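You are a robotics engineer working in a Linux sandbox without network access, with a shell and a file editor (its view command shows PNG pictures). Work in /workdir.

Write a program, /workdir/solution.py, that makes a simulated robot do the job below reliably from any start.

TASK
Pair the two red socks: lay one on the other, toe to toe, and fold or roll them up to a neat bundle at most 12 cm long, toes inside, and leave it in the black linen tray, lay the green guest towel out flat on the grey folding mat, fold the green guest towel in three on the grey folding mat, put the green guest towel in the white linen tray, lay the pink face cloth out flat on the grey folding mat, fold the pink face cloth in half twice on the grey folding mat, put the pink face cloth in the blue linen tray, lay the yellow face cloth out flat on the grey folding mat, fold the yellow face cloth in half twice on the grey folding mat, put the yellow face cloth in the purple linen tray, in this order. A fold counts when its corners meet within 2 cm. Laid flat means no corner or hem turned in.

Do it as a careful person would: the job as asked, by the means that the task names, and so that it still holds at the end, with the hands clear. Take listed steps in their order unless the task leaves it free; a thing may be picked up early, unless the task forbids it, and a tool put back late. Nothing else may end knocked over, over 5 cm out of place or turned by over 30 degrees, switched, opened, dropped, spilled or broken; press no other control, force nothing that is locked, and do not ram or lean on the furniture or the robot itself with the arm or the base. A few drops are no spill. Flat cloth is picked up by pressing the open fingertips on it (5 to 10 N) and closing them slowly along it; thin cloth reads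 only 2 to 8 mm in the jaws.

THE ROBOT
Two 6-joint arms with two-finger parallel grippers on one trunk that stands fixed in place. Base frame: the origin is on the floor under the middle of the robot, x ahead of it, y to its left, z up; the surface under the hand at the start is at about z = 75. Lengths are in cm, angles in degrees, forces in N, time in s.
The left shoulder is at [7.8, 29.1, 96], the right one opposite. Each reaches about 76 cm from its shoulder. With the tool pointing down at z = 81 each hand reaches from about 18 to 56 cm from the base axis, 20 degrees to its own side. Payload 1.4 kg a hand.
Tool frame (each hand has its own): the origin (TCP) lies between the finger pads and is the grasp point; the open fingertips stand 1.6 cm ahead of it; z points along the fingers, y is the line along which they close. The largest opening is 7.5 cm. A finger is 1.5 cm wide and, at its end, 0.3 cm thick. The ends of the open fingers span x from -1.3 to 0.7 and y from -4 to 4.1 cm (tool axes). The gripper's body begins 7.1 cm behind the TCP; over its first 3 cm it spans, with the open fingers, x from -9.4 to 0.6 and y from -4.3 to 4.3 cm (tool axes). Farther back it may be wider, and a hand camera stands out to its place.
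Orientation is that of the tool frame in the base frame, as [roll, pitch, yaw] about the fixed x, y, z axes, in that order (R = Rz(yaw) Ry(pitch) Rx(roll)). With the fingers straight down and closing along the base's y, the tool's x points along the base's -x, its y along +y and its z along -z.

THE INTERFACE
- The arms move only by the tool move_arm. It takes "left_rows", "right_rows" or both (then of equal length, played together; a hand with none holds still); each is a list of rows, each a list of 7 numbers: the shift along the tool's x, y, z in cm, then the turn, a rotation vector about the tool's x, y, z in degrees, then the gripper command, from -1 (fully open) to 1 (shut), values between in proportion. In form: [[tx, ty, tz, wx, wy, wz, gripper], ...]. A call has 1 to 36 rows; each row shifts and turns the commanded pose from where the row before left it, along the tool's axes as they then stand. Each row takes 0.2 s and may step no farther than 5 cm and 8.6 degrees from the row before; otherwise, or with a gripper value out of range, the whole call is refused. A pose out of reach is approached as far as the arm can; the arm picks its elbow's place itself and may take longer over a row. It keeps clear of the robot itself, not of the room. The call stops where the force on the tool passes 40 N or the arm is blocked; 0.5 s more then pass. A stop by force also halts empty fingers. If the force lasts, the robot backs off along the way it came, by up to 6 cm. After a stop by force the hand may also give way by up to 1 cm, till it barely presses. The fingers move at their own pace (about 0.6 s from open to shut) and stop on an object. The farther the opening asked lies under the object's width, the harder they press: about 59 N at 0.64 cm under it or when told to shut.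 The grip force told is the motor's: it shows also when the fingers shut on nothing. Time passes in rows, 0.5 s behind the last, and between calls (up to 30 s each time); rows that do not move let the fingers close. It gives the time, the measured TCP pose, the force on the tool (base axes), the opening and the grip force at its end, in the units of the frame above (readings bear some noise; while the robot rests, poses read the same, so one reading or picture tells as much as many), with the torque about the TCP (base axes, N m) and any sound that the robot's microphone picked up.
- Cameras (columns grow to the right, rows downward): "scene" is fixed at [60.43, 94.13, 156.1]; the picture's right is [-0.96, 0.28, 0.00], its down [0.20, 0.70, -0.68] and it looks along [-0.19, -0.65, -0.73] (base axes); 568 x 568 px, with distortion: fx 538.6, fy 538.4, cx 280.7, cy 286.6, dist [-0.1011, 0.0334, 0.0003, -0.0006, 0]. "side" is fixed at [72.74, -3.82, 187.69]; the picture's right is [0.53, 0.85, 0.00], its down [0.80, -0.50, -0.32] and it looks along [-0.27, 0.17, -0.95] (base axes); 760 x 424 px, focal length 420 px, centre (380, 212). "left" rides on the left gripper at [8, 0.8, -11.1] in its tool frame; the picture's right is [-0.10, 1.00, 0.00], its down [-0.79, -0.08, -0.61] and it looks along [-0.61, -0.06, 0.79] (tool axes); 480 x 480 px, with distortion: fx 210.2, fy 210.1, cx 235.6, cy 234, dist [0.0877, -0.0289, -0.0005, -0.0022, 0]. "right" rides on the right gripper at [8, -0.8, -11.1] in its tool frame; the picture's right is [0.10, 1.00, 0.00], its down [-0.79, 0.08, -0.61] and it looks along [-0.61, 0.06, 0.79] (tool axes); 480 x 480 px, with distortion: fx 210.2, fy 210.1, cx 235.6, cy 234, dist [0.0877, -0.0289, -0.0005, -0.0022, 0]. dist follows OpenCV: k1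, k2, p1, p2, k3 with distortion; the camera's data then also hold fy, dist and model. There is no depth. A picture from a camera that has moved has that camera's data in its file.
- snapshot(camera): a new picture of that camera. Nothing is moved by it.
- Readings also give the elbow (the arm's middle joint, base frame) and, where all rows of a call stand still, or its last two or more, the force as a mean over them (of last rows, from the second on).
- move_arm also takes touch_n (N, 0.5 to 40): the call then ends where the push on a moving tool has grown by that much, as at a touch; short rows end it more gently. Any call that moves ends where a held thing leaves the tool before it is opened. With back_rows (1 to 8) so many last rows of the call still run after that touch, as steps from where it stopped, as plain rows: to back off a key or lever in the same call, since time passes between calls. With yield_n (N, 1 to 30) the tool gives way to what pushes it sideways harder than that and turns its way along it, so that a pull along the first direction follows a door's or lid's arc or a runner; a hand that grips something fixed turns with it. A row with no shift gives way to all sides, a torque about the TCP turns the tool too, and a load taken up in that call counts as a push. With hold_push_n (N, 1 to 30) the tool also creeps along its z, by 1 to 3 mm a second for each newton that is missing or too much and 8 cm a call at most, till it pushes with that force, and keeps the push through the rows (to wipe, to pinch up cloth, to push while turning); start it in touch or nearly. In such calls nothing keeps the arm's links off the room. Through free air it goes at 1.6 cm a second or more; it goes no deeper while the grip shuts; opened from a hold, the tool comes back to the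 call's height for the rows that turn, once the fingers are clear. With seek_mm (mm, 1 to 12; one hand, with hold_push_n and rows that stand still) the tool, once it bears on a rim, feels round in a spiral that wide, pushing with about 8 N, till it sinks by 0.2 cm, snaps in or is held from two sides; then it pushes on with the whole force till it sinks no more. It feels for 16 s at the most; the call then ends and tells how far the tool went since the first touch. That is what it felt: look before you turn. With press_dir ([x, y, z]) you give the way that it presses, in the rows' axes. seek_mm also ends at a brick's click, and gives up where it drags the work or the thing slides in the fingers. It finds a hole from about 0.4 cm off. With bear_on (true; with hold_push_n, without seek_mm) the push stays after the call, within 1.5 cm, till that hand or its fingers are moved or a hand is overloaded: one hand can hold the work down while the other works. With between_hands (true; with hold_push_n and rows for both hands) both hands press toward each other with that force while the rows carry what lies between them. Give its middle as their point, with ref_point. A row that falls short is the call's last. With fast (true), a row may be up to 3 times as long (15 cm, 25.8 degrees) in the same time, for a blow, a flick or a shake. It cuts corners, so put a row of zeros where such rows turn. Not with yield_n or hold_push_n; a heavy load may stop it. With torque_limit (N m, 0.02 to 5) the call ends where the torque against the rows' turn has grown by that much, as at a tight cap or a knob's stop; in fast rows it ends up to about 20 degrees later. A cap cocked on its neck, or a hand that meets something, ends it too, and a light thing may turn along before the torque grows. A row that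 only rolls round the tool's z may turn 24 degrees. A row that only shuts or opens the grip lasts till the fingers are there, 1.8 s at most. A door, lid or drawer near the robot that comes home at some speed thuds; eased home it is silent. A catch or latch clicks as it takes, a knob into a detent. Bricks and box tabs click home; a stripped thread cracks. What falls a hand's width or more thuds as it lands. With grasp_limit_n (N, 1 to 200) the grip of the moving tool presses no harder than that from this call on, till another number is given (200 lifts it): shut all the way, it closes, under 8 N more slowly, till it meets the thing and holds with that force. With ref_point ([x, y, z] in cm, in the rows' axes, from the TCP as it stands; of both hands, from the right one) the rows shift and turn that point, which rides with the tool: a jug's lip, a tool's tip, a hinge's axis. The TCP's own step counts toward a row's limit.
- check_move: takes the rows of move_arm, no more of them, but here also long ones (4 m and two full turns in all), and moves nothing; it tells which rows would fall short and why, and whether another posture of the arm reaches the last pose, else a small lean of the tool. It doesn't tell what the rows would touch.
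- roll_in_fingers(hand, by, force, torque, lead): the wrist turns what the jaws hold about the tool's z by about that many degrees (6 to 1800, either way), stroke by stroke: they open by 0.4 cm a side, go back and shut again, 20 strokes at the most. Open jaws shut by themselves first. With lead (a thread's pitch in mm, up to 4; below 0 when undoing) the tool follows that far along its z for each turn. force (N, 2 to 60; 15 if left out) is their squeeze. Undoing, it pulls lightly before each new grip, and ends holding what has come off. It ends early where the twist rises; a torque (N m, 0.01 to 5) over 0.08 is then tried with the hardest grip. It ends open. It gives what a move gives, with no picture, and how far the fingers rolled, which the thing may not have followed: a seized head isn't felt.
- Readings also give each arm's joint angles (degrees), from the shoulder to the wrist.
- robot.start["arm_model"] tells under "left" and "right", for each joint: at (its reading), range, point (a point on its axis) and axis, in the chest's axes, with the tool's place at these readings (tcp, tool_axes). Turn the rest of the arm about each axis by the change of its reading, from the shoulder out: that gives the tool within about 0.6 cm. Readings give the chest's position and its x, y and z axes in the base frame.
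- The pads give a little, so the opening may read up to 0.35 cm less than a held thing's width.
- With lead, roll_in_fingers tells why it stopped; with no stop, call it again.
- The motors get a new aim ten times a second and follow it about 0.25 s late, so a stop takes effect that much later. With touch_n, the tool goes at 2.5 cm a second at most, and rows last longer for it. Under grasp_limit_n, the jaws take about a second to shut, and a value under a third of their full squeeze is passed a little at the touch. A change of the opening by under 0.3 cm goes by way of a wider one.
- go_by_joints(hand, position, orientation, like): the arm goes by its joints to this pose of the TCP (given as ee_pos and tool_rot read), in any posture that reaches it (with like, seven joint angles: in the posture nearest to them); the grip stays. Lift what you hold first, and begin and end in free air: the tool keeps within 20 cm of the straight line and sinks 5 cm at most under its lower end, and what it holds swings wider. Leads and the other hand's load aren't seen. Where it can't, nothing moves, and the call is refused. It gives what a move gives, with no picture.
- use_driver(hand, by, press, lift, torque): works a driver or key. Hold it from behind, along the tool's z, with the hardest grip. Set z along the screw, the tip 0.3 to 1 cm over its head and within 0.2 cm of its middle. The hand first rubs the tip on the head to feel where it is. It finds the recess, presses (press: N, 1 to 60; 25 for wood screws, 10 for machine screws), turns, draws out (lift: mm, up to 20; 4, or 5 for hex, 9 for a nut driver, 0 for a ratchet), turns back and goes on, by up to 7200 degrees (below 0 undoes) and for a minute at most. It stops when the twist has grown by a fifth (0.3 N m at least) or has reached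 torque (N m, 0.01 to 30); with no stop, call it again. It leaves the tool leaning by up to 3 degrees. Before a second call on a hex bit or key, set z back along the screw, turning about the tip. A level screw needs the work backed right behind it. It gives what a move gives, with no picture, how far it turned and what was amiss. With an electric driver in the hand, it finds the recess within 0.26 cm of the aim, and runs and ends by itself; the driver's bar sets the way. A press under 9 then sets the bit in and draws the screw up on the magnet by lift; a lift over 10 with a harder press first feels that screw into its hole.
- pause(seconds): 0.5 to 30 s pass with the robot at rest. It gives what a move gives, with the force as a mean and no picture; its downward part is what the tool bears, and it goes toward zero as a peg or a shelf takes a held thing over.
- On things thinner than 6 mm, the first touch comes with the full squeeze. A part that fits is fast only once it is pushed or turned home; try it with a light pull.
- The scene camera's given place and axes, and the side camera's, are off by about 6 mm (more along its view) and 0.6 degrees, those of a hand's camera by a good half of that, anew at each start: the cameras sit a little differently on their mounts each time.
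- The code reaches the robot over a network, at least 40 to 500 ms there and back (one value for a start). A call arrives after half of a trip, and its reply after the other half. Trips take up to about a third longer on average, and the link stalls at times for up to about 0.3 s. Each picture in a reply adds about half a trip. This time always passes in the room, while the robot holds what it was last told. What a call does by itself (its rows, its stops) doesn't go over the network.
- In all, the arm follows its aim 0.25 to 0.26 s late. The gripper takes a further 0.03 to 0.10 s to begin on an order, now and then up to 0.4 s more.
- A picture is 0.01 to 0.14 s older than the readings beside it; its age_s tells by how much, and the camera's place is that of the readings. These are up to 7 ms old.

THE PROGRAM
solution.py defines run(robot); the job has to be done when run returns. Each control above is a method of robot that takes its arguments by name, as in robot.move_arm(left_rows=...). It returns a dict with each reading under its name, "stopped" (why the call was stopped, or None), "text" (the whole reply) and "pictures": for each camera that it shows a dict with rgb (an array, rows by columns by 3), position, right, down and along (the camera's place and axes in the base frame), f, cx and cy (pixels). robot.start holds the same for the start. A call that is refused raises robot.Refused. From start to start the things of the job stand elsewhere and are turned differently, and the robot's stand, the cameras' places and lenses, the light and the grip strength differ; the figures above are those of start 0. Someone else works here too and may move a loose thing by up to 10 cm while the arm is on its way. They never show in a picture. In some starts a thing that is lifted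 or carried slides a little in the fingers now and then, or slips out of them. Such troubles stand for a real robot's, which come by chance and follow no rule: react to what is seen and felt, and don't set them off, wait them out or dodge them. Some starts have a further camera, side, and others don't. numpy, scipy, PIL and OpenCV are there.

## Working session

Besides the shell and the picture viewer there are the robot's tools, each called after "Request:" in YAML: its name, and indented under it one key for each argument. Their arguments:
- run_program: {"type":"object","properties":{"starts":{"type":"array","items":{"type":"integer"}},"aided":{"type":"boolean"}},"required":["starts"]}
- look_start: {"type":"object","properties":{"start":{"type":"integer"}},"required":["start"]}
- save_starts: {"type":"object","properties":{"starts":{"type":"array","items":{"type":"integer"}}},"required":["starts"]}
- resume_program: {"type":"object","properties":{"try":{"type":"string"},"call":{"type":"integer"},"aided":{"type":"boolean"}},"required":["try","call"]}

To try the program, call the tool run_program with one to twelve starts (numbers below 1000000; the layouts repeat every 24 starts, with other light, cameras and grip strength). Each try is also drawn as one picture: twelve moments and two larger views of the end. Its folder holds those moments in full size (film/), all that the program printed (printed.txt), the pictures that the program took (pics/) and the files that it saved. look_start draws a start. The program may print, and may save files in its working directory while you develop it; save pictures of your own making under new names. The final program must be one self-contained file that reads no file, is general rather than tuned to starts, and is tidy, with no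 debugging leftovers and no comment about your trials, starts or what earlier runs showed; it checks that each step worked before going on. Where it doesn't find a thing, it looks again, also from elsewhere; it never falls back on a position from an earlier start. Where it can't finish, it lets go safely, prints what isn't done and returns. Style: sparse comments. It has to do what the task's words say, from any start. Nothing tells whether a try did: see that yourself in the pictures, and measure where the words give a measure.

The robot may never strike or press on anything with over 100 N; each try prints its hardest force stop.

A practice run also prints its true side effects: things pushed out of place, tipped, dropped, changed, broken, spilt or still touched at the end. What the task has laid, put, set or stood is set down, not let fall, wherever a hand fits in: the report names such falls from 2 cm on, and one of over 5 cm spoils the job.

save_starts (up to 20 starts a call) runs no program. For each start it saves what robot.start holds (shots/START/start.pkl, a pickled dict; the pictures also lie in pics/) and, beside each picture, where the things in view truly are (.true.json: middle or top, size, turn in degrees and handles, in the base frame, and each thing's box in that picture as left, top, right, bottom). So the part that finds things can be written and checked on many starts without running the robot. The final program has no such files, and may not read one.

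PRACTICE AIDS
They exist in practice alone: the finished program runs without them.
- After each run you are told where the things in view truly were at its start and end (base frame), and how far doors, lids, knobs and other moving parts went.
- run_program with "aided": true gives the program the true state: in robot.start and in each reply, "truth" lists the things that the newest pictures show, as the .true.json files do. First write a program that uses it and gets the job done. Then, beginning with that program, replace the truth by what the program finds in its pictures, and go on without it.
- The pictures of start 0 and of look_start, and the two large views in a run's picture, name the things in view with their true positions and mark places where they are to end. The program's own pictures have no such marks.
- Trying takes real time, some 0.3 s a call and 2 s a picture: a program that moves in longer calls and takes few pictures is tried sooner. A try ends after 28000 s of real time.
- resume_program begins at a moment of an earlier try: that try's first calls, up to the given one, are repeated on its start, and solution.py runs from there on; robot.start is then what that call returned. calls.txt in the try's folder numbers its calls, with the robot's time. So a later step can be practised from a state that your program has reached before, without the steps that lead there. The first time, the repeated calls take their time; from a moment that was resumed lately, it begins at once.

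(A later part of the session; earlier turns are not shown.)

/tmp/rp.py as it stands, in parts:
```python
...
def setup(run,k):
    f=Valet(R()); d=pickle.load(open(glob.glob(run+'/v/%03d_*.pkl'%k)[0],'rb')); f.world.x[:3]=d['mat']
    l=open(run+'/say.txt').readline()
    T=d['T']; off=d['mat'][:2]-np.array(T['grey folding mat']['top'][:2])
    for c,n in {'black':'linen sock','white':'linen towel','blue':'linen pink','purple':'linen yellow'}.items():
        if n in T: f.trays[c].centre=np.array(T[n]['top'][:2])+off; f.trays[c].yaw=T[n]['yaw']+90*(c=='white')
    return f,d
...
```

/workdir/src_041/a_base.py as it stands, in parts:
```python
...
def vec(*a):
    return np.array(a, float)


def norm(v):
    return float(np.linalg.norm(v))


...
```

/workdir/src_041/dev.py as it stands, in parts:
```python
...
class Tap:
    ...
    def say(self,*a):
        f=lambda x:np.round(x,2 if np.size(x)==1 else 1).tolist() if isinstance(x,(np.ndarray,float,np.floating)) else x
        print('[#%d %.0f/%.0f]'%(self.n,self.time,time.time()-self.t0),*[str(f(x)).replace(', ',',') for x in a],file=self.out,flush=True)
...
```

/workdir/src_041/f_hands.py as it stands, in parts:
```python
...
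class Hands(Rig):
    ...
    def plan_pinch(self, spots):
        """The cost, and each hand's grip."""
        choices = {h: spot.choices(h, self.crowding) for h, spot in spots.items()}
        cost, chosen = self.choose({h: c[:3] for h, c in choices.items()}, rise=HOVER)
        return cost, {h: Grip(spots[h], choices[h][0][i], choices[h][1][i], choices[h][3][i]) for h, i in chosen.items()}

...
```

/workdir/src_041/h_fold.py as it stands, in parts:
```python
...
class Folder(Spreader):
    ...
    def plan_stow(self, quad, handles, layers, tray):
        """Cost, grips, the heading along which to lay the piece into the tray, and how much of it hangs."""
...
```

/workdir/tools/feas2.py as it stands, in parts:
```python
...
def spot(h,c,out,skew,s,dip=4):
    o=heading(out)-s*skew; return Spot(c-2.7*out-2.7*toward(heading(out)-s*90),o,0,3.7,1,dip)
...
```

```bash
cd /workdir && export OMP_NUM_THREADS=1 && cat /tmp/top.py; grep -n "def off_square" -A6 src/*.py; grep -n "def misfit" -A10 src/e_see.py; cat > /tmp/vd.py <<'E'
import glob,json,numpy as np,sys
np.set_printoptions(precision=1,suppress=True,linewidth=200)
for stage in ('half','quarter','part','third','stowed'):
    rows=[]
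    for run in sorted(glob.glob('/workdir/runs/0*_start*')):
        if run.split('/')[-1][:3]<'039': continue
        try: R=[json.loads(l) for l in open(run+'/res.jsonl')]
        except Exception: continue
        for r in R:
            if r['what']==stage and r.get('err') is not None:
                q=np.array(r['quad']); s=np.linalg.norm(q-np.roll(q,1,0),axis=1); o=np.sort(s); dg=abs(np.linalg.norm(q[0]-q[2])-np.linalg.norm(q[1]-q[3]))
                rows.append([r['err'],r['misfit'],*o,dg,'towel' in r['name']])
    a=np.array(sorted(rows)); print(stage,'err misfit sides diag')
    for x in a: print(' '.join('%.1f'%v for v in x[:-1]),'T'*int(x[-1]),end=' | ')
    print()
E
python3 /tmp/vd.py
```

```text
def top_corner(view, colour, quad, k, z, LEVEL=0.5, THR=0.62, LEN=45):
    """Where the top layer ends at corner k, by the shadows under its hems; and how rumpled it lies there."""
    axes, cell, margin = np.array([unit(quad[(k + s) % 4] - quad[k]) for s in (1, -1)]), 0.1, 12
    grid = quad[k] + cell * (np.indices((115, 115)).transpose(1, 2, 0) - margin) @ axes
    uv = view.project(raised(grid, z))
    shade = sample(np.log(view.rgb.sum(2, dtype=np.float32) + 12), uv)
    off = likeness(sample(view.ch, uv), colour) < 0.2
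    runs, lines = [], 0
    for axis in (0, 1):
        dark = ndimage.gaussian_filter(shade, np.roll((1.5, 2.5), axis), order=np.roll((2, 0), axis))
        noise = np.median(np.abs(dark[~off])) * 1.5
        edge = np.maximum(np.clip(dark / (LEVEL*0.01+3*noise) , 0, 1), off).astype(np.float32)
        edge = ndimage.maximum_filter1d(edge, 3, axis)
        lines = np.maximum(lines, edge)
        best = 0
        for slope in np.arange(-0.3, 0.31, 0.05):
            ray = cv2.line(np.zeros((2 * LEN + 1,) * 2, np.float32), (LEN, LEN), (2 * LEN, LEN + round(slope * LEN)), 1.0)
            best = np.maximum(best, cv2.filter2D(edge, -1, (ray.T if axis else ray) / ray.sum()))
        runs.append(best)
    score = np.minimum(*runs)[:62, :62]
    depth = np.indices(score.shape).sum(0)
    i, j = np.unravel_index(np.argmax((score > THR) * (depth + 25 * score)), score.shape)
    ripple = float((lines[i + 8:i + 45, j + 8:j + 45] > 0.9).mean())
    return grid[i, j], ripple, (shade, lines, i, j)
src/e_see.py:169:def off_square(corners, size):
src/e_see.py-170-    """How far a quad's sides and diagonals are from those of a rectangle of that size."""
src/e_see.py-171-    lengths = min(np.abs(np.roll(sides(corners), k) - np.tile(size, 2)).max() for k in (0, 1))
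src/e_see.py-172-    return max(lengths, abs(norm(corners[0] - corners[2]) - norm(corners[1] - corners[3])) / 2)
src/e_see.py-173-
src/e_see.py-174-
src/e_see.py-175-class Sock:
151:    def misfit(self, corners):
152-        """How far the outline strays from a polygon."""
153-        return float(self.distance(np.linspace(corners, np.roll(corners, -1, 0), 25, endpoint=False)).max())
154-
155-
156-def sides(corners):
157-    return np.linalg.norm(np.roll(corners, -1, 0) - corners, axis=1)
158-
159-
160-def outward(corners):
161-    """The outward normal of each side."""
half err misfit sides diag
1.1 0.8 12.2 12.8 24.9 25.5 1.0  | 1.1 0.7 12.4 12.6 25.3 25.4 1.3  | 1.4 1.0 12.3 12.4 25.1 25.6 1.3  | 1.5 1.2 12.2 12.2 25.2 25.2 1.0  | 1.5 0.6 12.1 12.3 25.9 26.1 0.5  | 1.6 1.1 12.0 12.2 24.9 25.4 0.5  | 1.6 1.0 11.8 11.9 24.6 25.5 1.0  | 1.7 1.1 12.2 12.2 25.3 25.7 1.9  | 1.7 0.6 11.3 12.1 24.5 24.8 1.9  | 1.7 0.6 11.9 12.0 24.3 24.8 0.9  | 1.7 0.7 12.3 12.3 26.2 26.2 0.8  | 1.7 1.5 11.9 12.2 25.3 25.8 0.3  | 1.7 0.7 11.9 12.1 24.5 24.6 0.6  | 1.7 0.7 12.2 12.4 25.7 26.2 1.9  | 1.7 1.1 11.6 12.2 25.4 26.0 0.3  | 1.8 0.7 12.0 12.2 25.6 26.7 0.7  | 1.8 0.7 11.8 11.8 25.5 25.8 0.5  | 2.0 1.2 11.6 11.8 25.5 26.0 0.5  | 2.1 0.7 12.4 12.8 25.6 25.9 1.9  | 2.1 0.5 12.3 12.3 25.0 26.2 0.8  | 2.1 1.5 11.7 12.2 25.1 25.5 0.3  | 2.1 1.3 12.3 12.4 25.8 26.7 0.7  | 2.2 0.9 12.3 12.5 25.3 26.0 2.0  | 2.3 1.2 11.4 12.0 25.1 26.4 0.8  | 2.3 1.7 11.9 12.8 25.7 26.5 0.3  | 2.3 0.7 12.0 12.1 24.3 25.4 1.1  | 2.4 0.5 12.4 13.0 25.3 25.3 0.6  | 2.6 1.7 11.7 13.3 25.6 26.1 1.0  | 2.6 1.6 12.5 13.0 25.7 26.7 1.2  | 2.7 1.2 12.3 12.4 24.9 26.0 0.2  | 3.0 0.6 13.3 13.5 25.1 25.8 0.1  | 3.2 0.5 11.7 11.9 24.5 25.5 0.6  | 3.2 2.0 12.1 13.1 26.1 26.2 0.8  | 7.6 0.7 9.2 11.4 24.1 25.0 0.0  | 
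quarter err misfit sides diag
1.6 0.6 11.7 12.3 12.6 13.1 0.1  | 1.6 1.0 11.9 12.9 13.1 13.2 0.4  | 1.7 0.8 11.5 12.6 12.7 13.0 0.3  | 1.8 0.4 12.0 12.7 12.9 13.4 0.3  | 1.8 0.9 12.3 12.6 13.4 13.8 0.2  | 1.8 0.8 12.1 12.4 13.0 13.5 0.8  | 1.9 0.5 12.6 12.6 12.6 13.4 0.1  | 1.9 0.7 11.8 12.6 13.1 14.0 0.1  | 1.9 0.8 11.9 12.3 13.0 13.2 0.2  | 1.9 0.5 12.5 12.6 13.0 13.4 0.2  | 2.0 1.0 12.4 12.7 12.8 13.9 0.7  | 2.0 0.5 11.9 11.9 12.5 13.2 0.1  | 2.0 0.5 11.8 12.0 12.3 13.6 0.8  | 2.1 0.5 11.7 12.6 13.1 13.2 0.2  | 2.1 1.0 12.0 12.4 13.0 13.0 0.3  | 2.2 0.6 12.6 12.8 12.8 13.3 0.4  | 2.2 0.9 12.3 12.9 13.5 13.9 0.3  | 2.3 0.6 12.1 12.6 12.9 13.5 0.4  | 2.3 0.9 11.6 12.2 12.8 12.9 0.5  | 2.4 0.7 12.7 13.0 13.2 13.4 0.6  | 2.5 1.2 12.0 12.3 12.6 12.7 0.3  | 2.6 1.8 12.6 12.9 13.7 14.5 0.6  | 2.6 1.0 12.4 12.5 12.6 13.6 0.1  | 2.6 0.9 12.5 12.9 13.0 13.4 0.2  | 2.7 1.6 12.5 12.7 12.8 14.2 1.2  | 2.7 0.8 11.8 12.0 12.0 13.1 0.2  | 2.7 1.6 12.7 13.1 13.2 14.0 0.5  | 2.9 1.6 12.4 12.6 12.8 12.8 1.0  | 3.0 0.9 12.2 13.0 13.3 14.3 0.8  | 11.9 0.9 12.2 13.3 14.6 16.3 0.1  | 
part err misfit sides diag
1.0 0.6 24.8 26.2 26.2 26.2 1.5 T | 1.0 0.9 25.0 26.2 26.3 26.3 1.9 T | 1.1 0.5 24.5 25.4 26.1 27.6 0.9 T | 1.1 0.7 24.7 26.2 26.3 26.9 0.4 T | 1.1 0.4 24.8 26.4 26.5 26.6 0.0 T | 1.2 0.7 25.0 26.2 26.4 28.0 0.9 T | 1.2 0.8 25.1 26.2 26.3 26.5 0.5 T | 1.3 0.9 25.0 25.8 26.0 26.1 0.4 T | 1.3 0.5 24.8 25.8 26.0 28.4 0.5 T | 1.3 1.1 25.1 26.2 26.6 26.8 0.2 T | 1.4 0.4 24.8 24.9 25.2 26.3 1.7 T | 1.4 0.7 24.8 26.0 26.1 27.4 1.3 T | 1.5 0.4 24.8 25.8 26.3 27.1 0.5 T | 1.6 0.8 24.9 25.7 26.4 27.9 0.5 T | 1.6 0.6 24.8 25.4 25.7 26.1 1.5 T | 1.7 0.6 24.7 26.0 26.4 26.9 1.0 T | 1.8 1.0 25.2 25.9 26.2 26.5 0.1 T | 1.8 0.6 24.5 25.7 26.5 28.4 0.7 T | 2.4 0.6 25.0 25.9 27.8 27.9 0.9 T | 7.1 4.2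 24.2 25.8 29.2 30.2 0.5 T | 8.0 4.4 23.6 24.5 27.9 29.4 2.0 T | 10.6 5.6 23.2 25.3 35.1 35.5 3.3 T | 10.9 0.7 22.6 24.8 25.0 26.9 3.6 T | 
third err misfit sides diag
1.6 0.6 12.9 13.3 25.7 26.6 0.1 T | 1.6 0.5 13.0 13.3 26.5 26.6 0.4 T | 2.3 0.6 12.3 12.4 25.8 26.4 1.0 T | 2.6 0.9 13.1 13.6 25.8 26.2 0.3 T | 2.8 0.5 13.0 14.4 26.0 26.1 0.3 T | 2.9 1.0 13.8 14.4 25.1 26.4 0.1 T | 3.0 0.8 13.2 14.7 25.5 26.7 0.7 T | 3.2 0.8 13.4 14.2 25.0 26.6 0.3 T | 3.5 1.2 12.8 14.0 25.5 26.6 0.2 T | 3.6 0.5 13.6 14.3 25.0 26.2 0.1 T | 3.6 0.4 12.5 12.8 25.6 26.9 0.3 T | 3.9 0.6 13.6 13.7 25.9 26.4 0.4 T | 4.3 0.8 13.0 13.4 25.7 26.7 0.5 T | 4.4 0.5 12.3 12.4 26.5 27.2 0.9 T | 
stowed err misfit sides diag
1.0 0.5 11.7 11.9 12.7 12.8 0.7  | 1.4 0.8 11.8 12.5 12.8 12.8 0.2  | 1.6 0.8 11.8 12.2 12.7 13.7 0.2  | 1.8 0.9 12.2 12.3 13.4 13.7 0.8  | 2.0 0.7 11.5 11.6 12.9 12.9 0.1  | 2.1 0.7 12.2 12.8 13.0 13.5 0.1  | 2.1 0.5 11.9 12.0 12.7 13.3 0.7  | 2.2 0.7 11.6 12.2 12.6 12.8 0.5  | 2.3 0.8 11.9 12.0 12.4 13.4 0.0  | 2.4 0.8 12.1 13.3 13.7 13.8 0.0  | 2.4 0.6 11.7 12.0 12.6 13.4 0.1  | 2.6 0.7 11.9 12.4 13.0 14.2 0.3  | 3.0 1.1 12.1 12.8 13.3 13.4 0.2  | 3.1 0.7 12.1 12.4 13.4 13.6 0.6  | 3.1 1.1 12.2 12.8 13.2 13.2 0.3  | 3.1 0.9 12.5 13.0 13.1 13.2 0.3  | 3.1 1.0 12.1 12.2 13.5 14.6 0.3  | 3.1 1.4 12.6 12.7 13.5 14.3 0.2  | 3.1 0.7 12.2 12.2 13.2 13.4 0.5  | 3.3 0.9 12.5 12.9 13.5 14.4 0.7  | 3.3 0.9 12.0 12.3 13.2 13.2 0.3  | 3.7 1.4 12.9 13.0 13.0 13.4 0.7  | 4.0 1.9 11.9 12.9 13.7 13.7 0.6  | 4.1 1.0 11.6 12.8 25.1 27.1 0.0 T | 4.5 0.3 12.6 15.4 26.1 26.4 0.2 T | 8.1 1.8 12.6 14.4 19.3 21.5 4.4 T | 10.6 3.1 15.0 16.9 17.6 20.4 2.5 T | 10.7 3.0 13.6 14.9 22.9 23.2 3.1 T | 11.8 3.6 13.9 14.1 22.4 23.4 2.1 T | 12.4 4.4 13.9 14.0 21.3 24.8 0.8 T | 
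```

```bash
cd /workdir && export OMP_NUM_THREADS=1 && cat > /tmp/rp3.py <<'E'
exec(open('/tmp/rp.py').read().split("if __name__")[0])
for p in sys.argv[1:]:
    for run in sorted(glob.glob('/workdir/runs/%s_start*'%p)):
        try: Rr=[json.loads(l) for l in open(run+'/res.jsonl')]
        except Exception: continue
        for r in Rr:
            if r['what']=='third':
                f,d=setup(run,r['k']); out=[]
                for dx in (0,1.2):
                  quad=np.array(r['quad'])+[dx,0]
                  for way in (vec(-1,0),vec(1,0)):
                    cost,grips,w,hang=f.plan_stow(quad,((way,0.0,False),),3,f.trays['white'])
                    (h,g),=grips.items(); out.append('%5.1f %s t%4d pinch %4.1f'%(cost,h[0],g.spot.turn,f.plan_pinch({h:g.spot})[0]))
                print(r['no'],'mat',d['mat'][:2],'c',quad.mean(0),'|',' | '.join(out))
E
python3 /tmp/rp3.py 041 040; python3 /tmp/ts.py 039 040 041 | cut -c1-200
```

```text
168 mat [34.   7.1] c [37.7  7.9] |   1.3 l t  -6 pinch  0.9 |   1.4 l t  -6 pinch  0.6 |   0.9 l t  -6 pinch  0.6 |   2.2 l t 173 pinch  0.9
168 mat [33.9  7.2] c [38.9 -1.6] |   1.1 l t   1 pinch  0.8 |   4.0 l t   1 pinch  2.7 |   0.8 l t   1 pinch  0.5 |   7.8 l t 181 pinch  6.4
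169 mat [33.3  2.5] c [38.9 -2.5] |   1.2 l t   2 pinch  0.5 |   6.9 l t 182 pinch  5.2 |   0.9 l t   2 pinch  0.2 |   8.1 l t 182 pinch  6.4
170 mat [ 32.8 -18.3] c [37.8 -7.8] |  15.2 l t   1 pinch 14.2 |   1.6 r t   1 pinch  1.2 |   1.7 l t   1 pinch  0.8 |   6.6 l t   1 pinch  6.5
172 mat [33.4 -7.6] c [37.  -7.2] |  17.3 l t   5 pinch 16.8 |   9.0 r t   5 pinch  0.5 |   2.0 l t   5 pinch  1.5 |   5.8 r t   5 pinch  0.9
172 mat [33.3 -7.6] c [36.8 -6.6] |  17.5 l t   5 pinch 16.9 |   7.7 l t   5 pinch  6.4 |  12.0 r t   5 pinch  0.6 |   5.6 r t   5 pinch  0.9
173 mat [34.2 16.8] c [37.7 10.4] |   3.5 l t 175 pinch  1.5 |   0.8 l t  -4 pinch  0.6 |   1.7 l t 175 pinch  0.5 |   0.9 l t  -4 pinch  0.7
175 mat [32.2 -8.1] c [37.   2.7] |  14.3 l t  -2 pinch 13.2 |   1.8 l t  -2 pinch  1.2 |   1.8 l t  -2 pinch  0.8 |   2.3 l t  -2 pinch  1.7
180 mat [34.2 11.8] c [38.4  0.8] |   3.7 l t   1 pinch  3.2 |   2.3 l t   1 pinch  1.6 |   1.7 l t 181 pinch  0.6 |   3.7 l t   1 pinch  2.5
145 mat [33.3  2.7] c [37.9 -2.2] |  20.0 l t 178 pinch  1.5 |  24.7 l t 178 pinch  3.6 |  16.7 l t 178 pinch  0.5 |  26.2 l t 178 pinch  4.8
149 mat [34.1 16.6] c [37.9  9.8] |   1.8 l t 172 pinch  0.7 |   0.9 l t  -7 pinch  0.7 |   1.4 l t 172 pinch  0.3 |   0.9 l t  -7 pinch  0.7
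151 mat [32. -8.] c [36.5  3. ] |  15.9 l t  -2 pinch 15.3 |   1.4 l t  -2 pinch  1.0 |   2.0 l t  -2 pinch  1.5 |   1.7 l t  -2 pinch  1.3
165 mat [ 34.  -18.1] c [39.7 -7.2] |   0.8 l t  -3 pinch  0.3 |   5.8 r t 176 pinch  1.2 |   0.5 l t  -3 pinch  0.0 |   8.5 r t 176 pinch  1.6
166 mat [33.3  7.6] c [38.8 -2.1] |   1.3 l t  -2 pinch  0.8 |   6.3 l t 177 pinch  4.8 |   1.0 l t  -2 pinch  0.5 |   7.9 l t 177 pinch  6.4
040 145 mat r {'sbite': 3.8, 'sdip': 13.0, 'hdip': 26.0, 'run': 4.0, 'open': 3.5} err 2.3
   before [ 0.2  0.4  0.8] [ 1.6  1.3  4.3] [ 1.9  1.4  2.8] [ 0.3  1.1  1.6]
   after  [ 0.2  1.5  0.9] [ 1.5 -0.0  1.7] [ 1.6  1.7  1.0] [ 0.7 -0.1  2.2] [ 27.1  16.5]
040 149 mat l {'sbite': 3.8, 'sdip': 20.0, 'hdip': 26.0, 'run': 4.0, 'open': 2.0} err 3.8
   before [ 0.4  0.1  0.9] [ 1.0  0.8  1.5] [ 0.5 -0.2  0.3] [-0.5  3.9  0.9]
   after  [ 1.0  0.3  0.5] [ 0.8  1.6  1.1] [ 3.1  2.2  0.2] [-0.1  3.9  0.3] [ 27.2  15.8]
040 165 mat r {'sbite': 3.8, 'sdip': 20.0, 'hdip': 26.0, 'run': 5.5, 'open': 2.0} err 3.5
   before [ 0.3  0.1  1.9] [ 0.2  1.1  2.1] [ 0.5  0.4  2.7] [ 2.3  2.8  1.7]
   after  [ 0.4  0.3  1.2] [ 0.5  0.7  1.5] [ 0.4  0.8  2.8] [ 1.8  3.0  2.1] [ 27.2  13.1]
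041 170 sto r {'sbite': 4.3, 'sdip': 13.0, 'hdip': 4.0, 'run': 4.0, 'open': 2.8} err 4.1
   before [ 4.2  1.6  2.4] [ 0.9  1.0  2.6] [ 0.3  1.2  2.3] [ 0.9  1.7  2.8]
   after  [ 3.9  1.1  2.1] [ 1.0  0.9  2.2] [ 0.9  1.7  4.6] [-0.9  3.7  2.2] [ 27.4  15.4]
041 173 sto l {'sbite': 4.3, 'sdip': 13.0, 'hdip': 4.0, 'run': 4.0, 'open': 2.8} err 4.5
   before [ 0.1  0.1  0.8] [-0.2  2.4  0.8] [-0.5 -0.1  0.3] [ 1.4  2.9  0.9]
   after  [ 0.9 -0.0  0.4] [-0.3  1.4  0.9] [ 0.3  2.5  0.4] [ 1.1  4.4  1.0] [ 27.3  16.4]
```

```bash
cd /workdir && python3 - <<'E'
import glob,re,collections
B=collections.defaultdict(list)
for f in sorted(glob.glob('/workdir/runs/*/say.txt')):
    L=[re.match(r'\[#(\d+) (\d+)/(\d+)\]',l) for l in open(f)]; L=[tuple(map(int,m.groups())) for m in L if m]
    if len(L)>5:
        m=L[len(L)//2]; e=L[-1]
        if e[1]>m[1]: B[f.split('/')[-2][:3]].append((e[1],e[2],(e[2]-m[2])/(e[1]-m[1])))
for k,v in B.items(): print(k,len(v),'sim',sum(x[0] for x in v)//len(v),'real',max(x[1] for x in v),'ratio 2nd half %.1f'%(sum(x[2] for x in v)/len(v)))
E
```

```text
005 12 sim 71 real 501 ratio 2nd half 4.3
007 12 sim 302 real 1548 ratio 2nd half 4.0
009 12 sim 756 real 3624 ratio 2nd half 6.9
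012 11 sim 1171 real 4635 ratio 2nd half 10.1
013 1 sim 184 real 119 ratio 2nd half 4.6
014 1 sim 164 real 31 ratio 2nd half 2.3
015 1 sim 190 real 88 ratio 2nd half 2.4
016 1 sim 161 real 21 ratio 2nd half 1.2
017 1 sim 188 real 101 ratio 2nd half 3.5
018 1 sim 197 real 152 ratio 2nd half 3.3
019 1 sim 188 real 110 ratio 2nd half 2.5
020 1 sim 240 real 255 ratio 2nd half 3.2
021 1 sim 228 real 236 ratio 2nd half 3.5
022 1 sim 248 real 274 ratio 2nd half 3.2
023 1 sim 267 real 358 ratio 2nd half 3.7
024 1 sim 310 real 439 ratio 2nd half 2.8
025 1 sim 303 real 93 ratio 2nd half 3.2
026 1 sim 272 real 68 ratio 2nd half 3.3
027 1 sim 294 real 66 ratio 2nd half 2.6
028 1 sim 428 real 461 ratio 2nd half 2.7
030 12 sim 1268 real 4217 ratio 2nd half 8.2
031 12 sim 988 real 3972 ratio 2nd half 8.2
032 1 sim 308 real 144 ratio 2nd half 3.7
033 1 sim 317 real 174 ratio 2nd half 3.9
034 1 sim 315 real 182 ratio 2nd half 3.6
035 1 sim 310 real 166 ratio 2nd half 4.0
036 1 sim 314 real 181 ratio 2nd half 3.7
037 1 sim 119 real 401 ratio 2nd half 10.4
038 1 sim 122 real 407 ratio 2nd half 10.5
039 1 sim 97 real 269 ratio 2nd half 12.5
040 12 sim 929 real 3818 ratio 2nd half 2.8
041 11 sim 759 real 3423 ratio 2nd half 4.4
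```

```bash
cd /workdir && cat src/i_socks.py; grep -n "vary\|#DEV" src/[a-e]_*.py | cut -c1-200
```

```text
# ---------------------------------------------------------------- socks

SOCK_AREA, SOCK_LENGTH = 182.0, 31.0
SOCK_BITE = 2.0


def flat_sock(outline, most):
    """The piece as a sock, if it is as long as one and covers at most `most` times as much."""
    if not 0.75 < outline.area / SOCK_AREA < most or outline.length() < 0.8 * SOCK_LENGTH:
        return None
    sock = Sock(outline)
    return sock if abs(sock.length - SOCK_LENGTH) < 2.5 else None


class Valet(Folder):
    """Pairs the socks, too."""

    def end_spot(self, end, way, bite, lip, layers=1, dip=4.0, **more):
        bite += 0.6 * self.misses(end)
        return Spot(end - bite * way, heading(way), 25, bite + lip, layers, dip, **more), bite

    def plan_stack(self, top, low):
        """Cost and grips for laying one sock on the other by toe and cuff."""
        spots = []
        for end, way, goal, goal_way, bite, past in ((top.cuff, top.leg, low.cuff, low.leg, SOCK_BITE, 0.9),
                                                     (top.toe, top.foot, low.toe, low.foot, SOCK_BITE + 0.4, 1.5)):
            spot, bite = self.end_spot(end, way, bite, 1.2, turn=wrap(heading(goal_way) - heading(way)))
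            spot.ends = goal - (bite - past) * goal_way
            spots.append(spot)
        plans = []
        for hands in (HANDS, HANDS[::-1]):
            cost, grips = self.plan_pinch(dict(zip(hands, spots)))
            cost += self.route({h: [(at(g.ends, MAT_Z + 1.2), g.turned(1))] for h, g in grips.items()})[0]
            plans.append((cost + abs(spots[0].turn) / 20, grips, top, low))
        return cheapest(plans)

    def stack(self, socks):
        """Lifts one sock by its ends and trails it onto the other, heel first. False if that can't be done."""
        cost, grips, top, low = min((self.plan_stack(*pair) for pair in (socks, socks[::-1])),
                                    key=lambda plan: plan[0] + norm(plan[3].bend - self.on_mat(-6, 0)) / 3)
        self.robot.say("stack", cost, top.bend, low.bend)  #DEV
        if cost >= BLOCKED:
            return False
        if self.pinch(top.outline, grips):
            heel = at(low.bend - sum(g.ends for g in grips.values()) / 2, 0)
            sag, heel, paths = norm(heel), unit(heel), {}
            for h, g in grips.items():
                end = at(g.ends, MAT_Z + 1.2)
                stops = [g.tip, g.tip + heel * 2 + UP * (sag + 5), end + heel * (sag + 3) + UP * (sag + 4), end + heel * 1.5 + UP * 0.8]
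                paths[h] = [(p, g.turned(min(1, k / 5))) for k, p in enumerate(
                    [p for a, b in zip(stops, stops[1:]) for p in np.linspace(a, b, 4)[1:]] + [end])]
            self.carry(paths, 3.0)
            self.let_go(grips)
        return True

    def straighten(self, outline, lane):
        """Takes a sock, or a tangle of both, by one end and lays it across the mat, toe to the right."""
        P, plans = outline.pts, []
        for p in (P[i] for i in np.unravel_index(spatial.distance.cdist(P, P).argmax(), (len(P),) * 2)):
            way = unit(p - outline.cells[np.linalg.norm(outline.cells - p, axis=1) < 6].mean(0))
            spot = self.end_spot(p, way, 3.0, 1.0)[0]
            plans += [self.plan_pinch({h: spot}) for h in HANDS if self.misses(p) < 2]
        cost, grips = cheapest(plans + [(BLOCKED, None)])
        grips = grips if cost < BLOCKED else self.any_hold(outline)
        if self.pinch(outline, grips):
            self.drape(grips, SOCK_LENGTH, (lane,), (90, 270))

    def fold_socks(self, outline, plan, height):
        """One fold of the pair; the outline after it."""
        for _ in range(3):
            cost, grips = self.plan_over([plan(outline)])
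            done = cost < BLOCKED and self.turn_over(outline, grips, height, 0.75)
            before, outline = outline, self.survey("red", outline.pts, CLOTH_Z + 0.8)[0]
            self.robot.socks("fold", outline)  #DEV
            if done and outline.length() < 0.75 * before.length():
                return outline
            if abs(outline.length() - before.length()) > 2.5:
                break
        raise Upset("the socks won't fold")

    def bundle(self, pair):
        """Folds the feet onto the legs, then the heels over the toes. Returns the outline."""
        def feet(outline):
            sock = Sock(outline)
            spot, bite = self.end_spot(sock.toe, sock.foot, 3.6, 1.2, 2, self.robot.vary("toedip", 7.0, 13.0), least=0.4)
            inner = perp(sock.leg) * np.sign(cross(sock.leg, sock.foot))
            spot.ends = sock.bend + sock.leg * (norm(sock.toe - sock.bend) - bite - self.robot.vary("short", 2.3, 3.3)) + self.robot.vary("inner", 0.3, 1.0) * inner
            spot.turn = wrap(heading(sock.leg) - heading(-sock.foot))
            return spot

        def heels(outline):
            rel = outline.cells - outline.centre
            along = (rel @ pair.leg)[np.abs(cross(pair.leg, rel)) < 1]
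            spot, _ = self.end_spot(outline.centre + pair.leg * along.min(), -pair.leg, 3.0, 1.6, 4, self.robot.vary("heeldip", 12.0, 18.0), least=0.5)
            spot.ends = outline.centre + pair.leg * (along.max() - self.robot.vary("cover", 0.8, 2.0))
            return spot

        outline = self.fold_socks(self.fold_socks(pair.outline, feet, 1.5), heels, 2.6)
        if outline.length() > 11.8 + self.slack:
            raise Upset("the bundle is too long")
        return outline

    def plan_bundle(self, outline, pair, tray):
        """Cost and grips that sweep the bundle up from its side, by a hand that leans as it has to at the tray,
        and the heading on which to set it down: crease first, so that cuffs that hang are drawn under it."""
        plans, leans, inner = [], vec(0, 7, 14, 21, 27, 32, 37), perp(pair.leg) * np.sign(cross(pair.leg, pair.foot))
        for h, (out, penalty) in itertools.product(HANDS, ((inner, 0.0), (-inner, 1.0))):
            way, rel = tray.centre - arm_base(h), outline.cells - outline.centre
            middle = tray.centre - unit(way) * np.clip(norm(way) - 63, 0, 2.0)
            cost, chosen = self.choose({h: (np.array([at(middle, MAT_Z + 1.5)] * len(leans)), tool_frame(heading(way), leans), leans / 20)})
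            reach = (rel @ out)[np.abs(cross(out, rel)) < 1].max() - self.robot.vary("bbite", 5.4)
            spot = Spot(outline.centre + reach * out, heading(out), 10, self.robot.vary("bbite", 5.4) + 1.3, 4, self.robot.vary("bdip", 22.0),
                        least=0.5, lean=(leans[chosen[h]], 7), push=self.robot.vary("bpush", 6.0), squeeze=self.robot.vary("squeeze", 7.0))
            own, grips = self.plan_pinch({h: spot})
            bearing = heading(outline.centre - arm_base(h))
            spot.turn = heading(way) - bearing - wrap(grips[h].yaw - bearing) + grips[h].out - spot.out
            grips[h].ends = middle + (reach + 0.5) * toward(spot.out + spot.turn)
            own += self.route({h: [(at(grips[h].ends, MAT_Z + 1.6), grips[h].spun(1))]})[0]
            plans.append((own + cost / 2 + penalty, grips, heading(self.robot.vary("lead", 0.4, 1.2) * out - pair.leg) + spot.turn))
        return cheapest(plans)

    def stow_bundle(self, outline, pair):
        """Carries the bundle shut, and sets it down in the black tray."""
        tray = self.find_tray("black")
        for _ in range(3):
            cost, grips, way = self.plan_bundle(outline, pair, tray)
            self.robot.say("bundle", cost, way, *[x for h, g in grips.items() for x in (h, g.out, g.yaw, g.spot.lean[0], math.degrees(math.acos(-g.axes[2, 2])), g.spot.turn)])  #DEV
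            if self.pinch(outline, grips, hover=6):
                break
            outline = self.survey("red", outline.pts, CLOTH_Z + 1.0)[0]
            if outline.length() > 11.8 + self.slack:
                raise Upset("the bundle has come open")
        else:
            raise Upset("can't get hold of the bundle")
        self.robot.plan = {}; self.robot.extra_look(grips)  #DEV
        self.lay_in(grips, tray, way, 5.5, 4)
        outline = self.survey("red", tray.corners(), CLOTH_Z + 1.2)[0]
        self.robot.socks("stowed", outline)  #DEV
        if tray.beyond(outline.centre) > 0 or outline.length() > 17:
            raise Upset("the bundle isn't in its tray")

    def do_socks(self):
        around, self.slack, afresh = self.world.mat(shrink=2), self.robot.vary("sockslack", 0.0), False
        for _ in range(16):
            pieces = self.survey("red", around)[:2]
            self.robot.socks("look", pieces[0])  #DEV
            socks = [None if afresh else flat_sock(piece, 1.2 if len(pieces) == 2 else 1.45) for piece in pieces]
            around, afresh = np.concatenate([self.world.mat(shrink=2)] + [piece.pts for piece in pieces]), False
            try:
                if len(pieces) == 1 and socks[0]:
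                    return self.stow_bundle(self.bundle(socks[0]), socks[0])
                if not (len(pieces) == 2 and all(socks) and self.stack(socks)):
                    k = socks.index(None) if None in socks else int(np.argmax([piece.centre[0] for piece in pieces]))
                    rest = pieces[k - 1].centre - self.on_mat(0, 0)
                    self.straighten(pieces[k], -3 if len(pieces) == 1 else -7 if rest[0] > 0 else 9)
                elif not self.missed:
                    around = min(pieces, key=lambda piece: norm(piece.centre - self.tip("left")[:2] / 2 - self.tip("right")[:2] / 2)).pts
            except Upset as upset:
                self.robot.say("UPSET", upset)  #DEV
                self.stand_down()
                self.slack, afresh, around = self.slack + 0.3, True, None
        raise Failed("the red socks won't make a neat bundle")
src/d_rig.py:238:            self.robot.say("part", h, gaps[0])  #DEV
```

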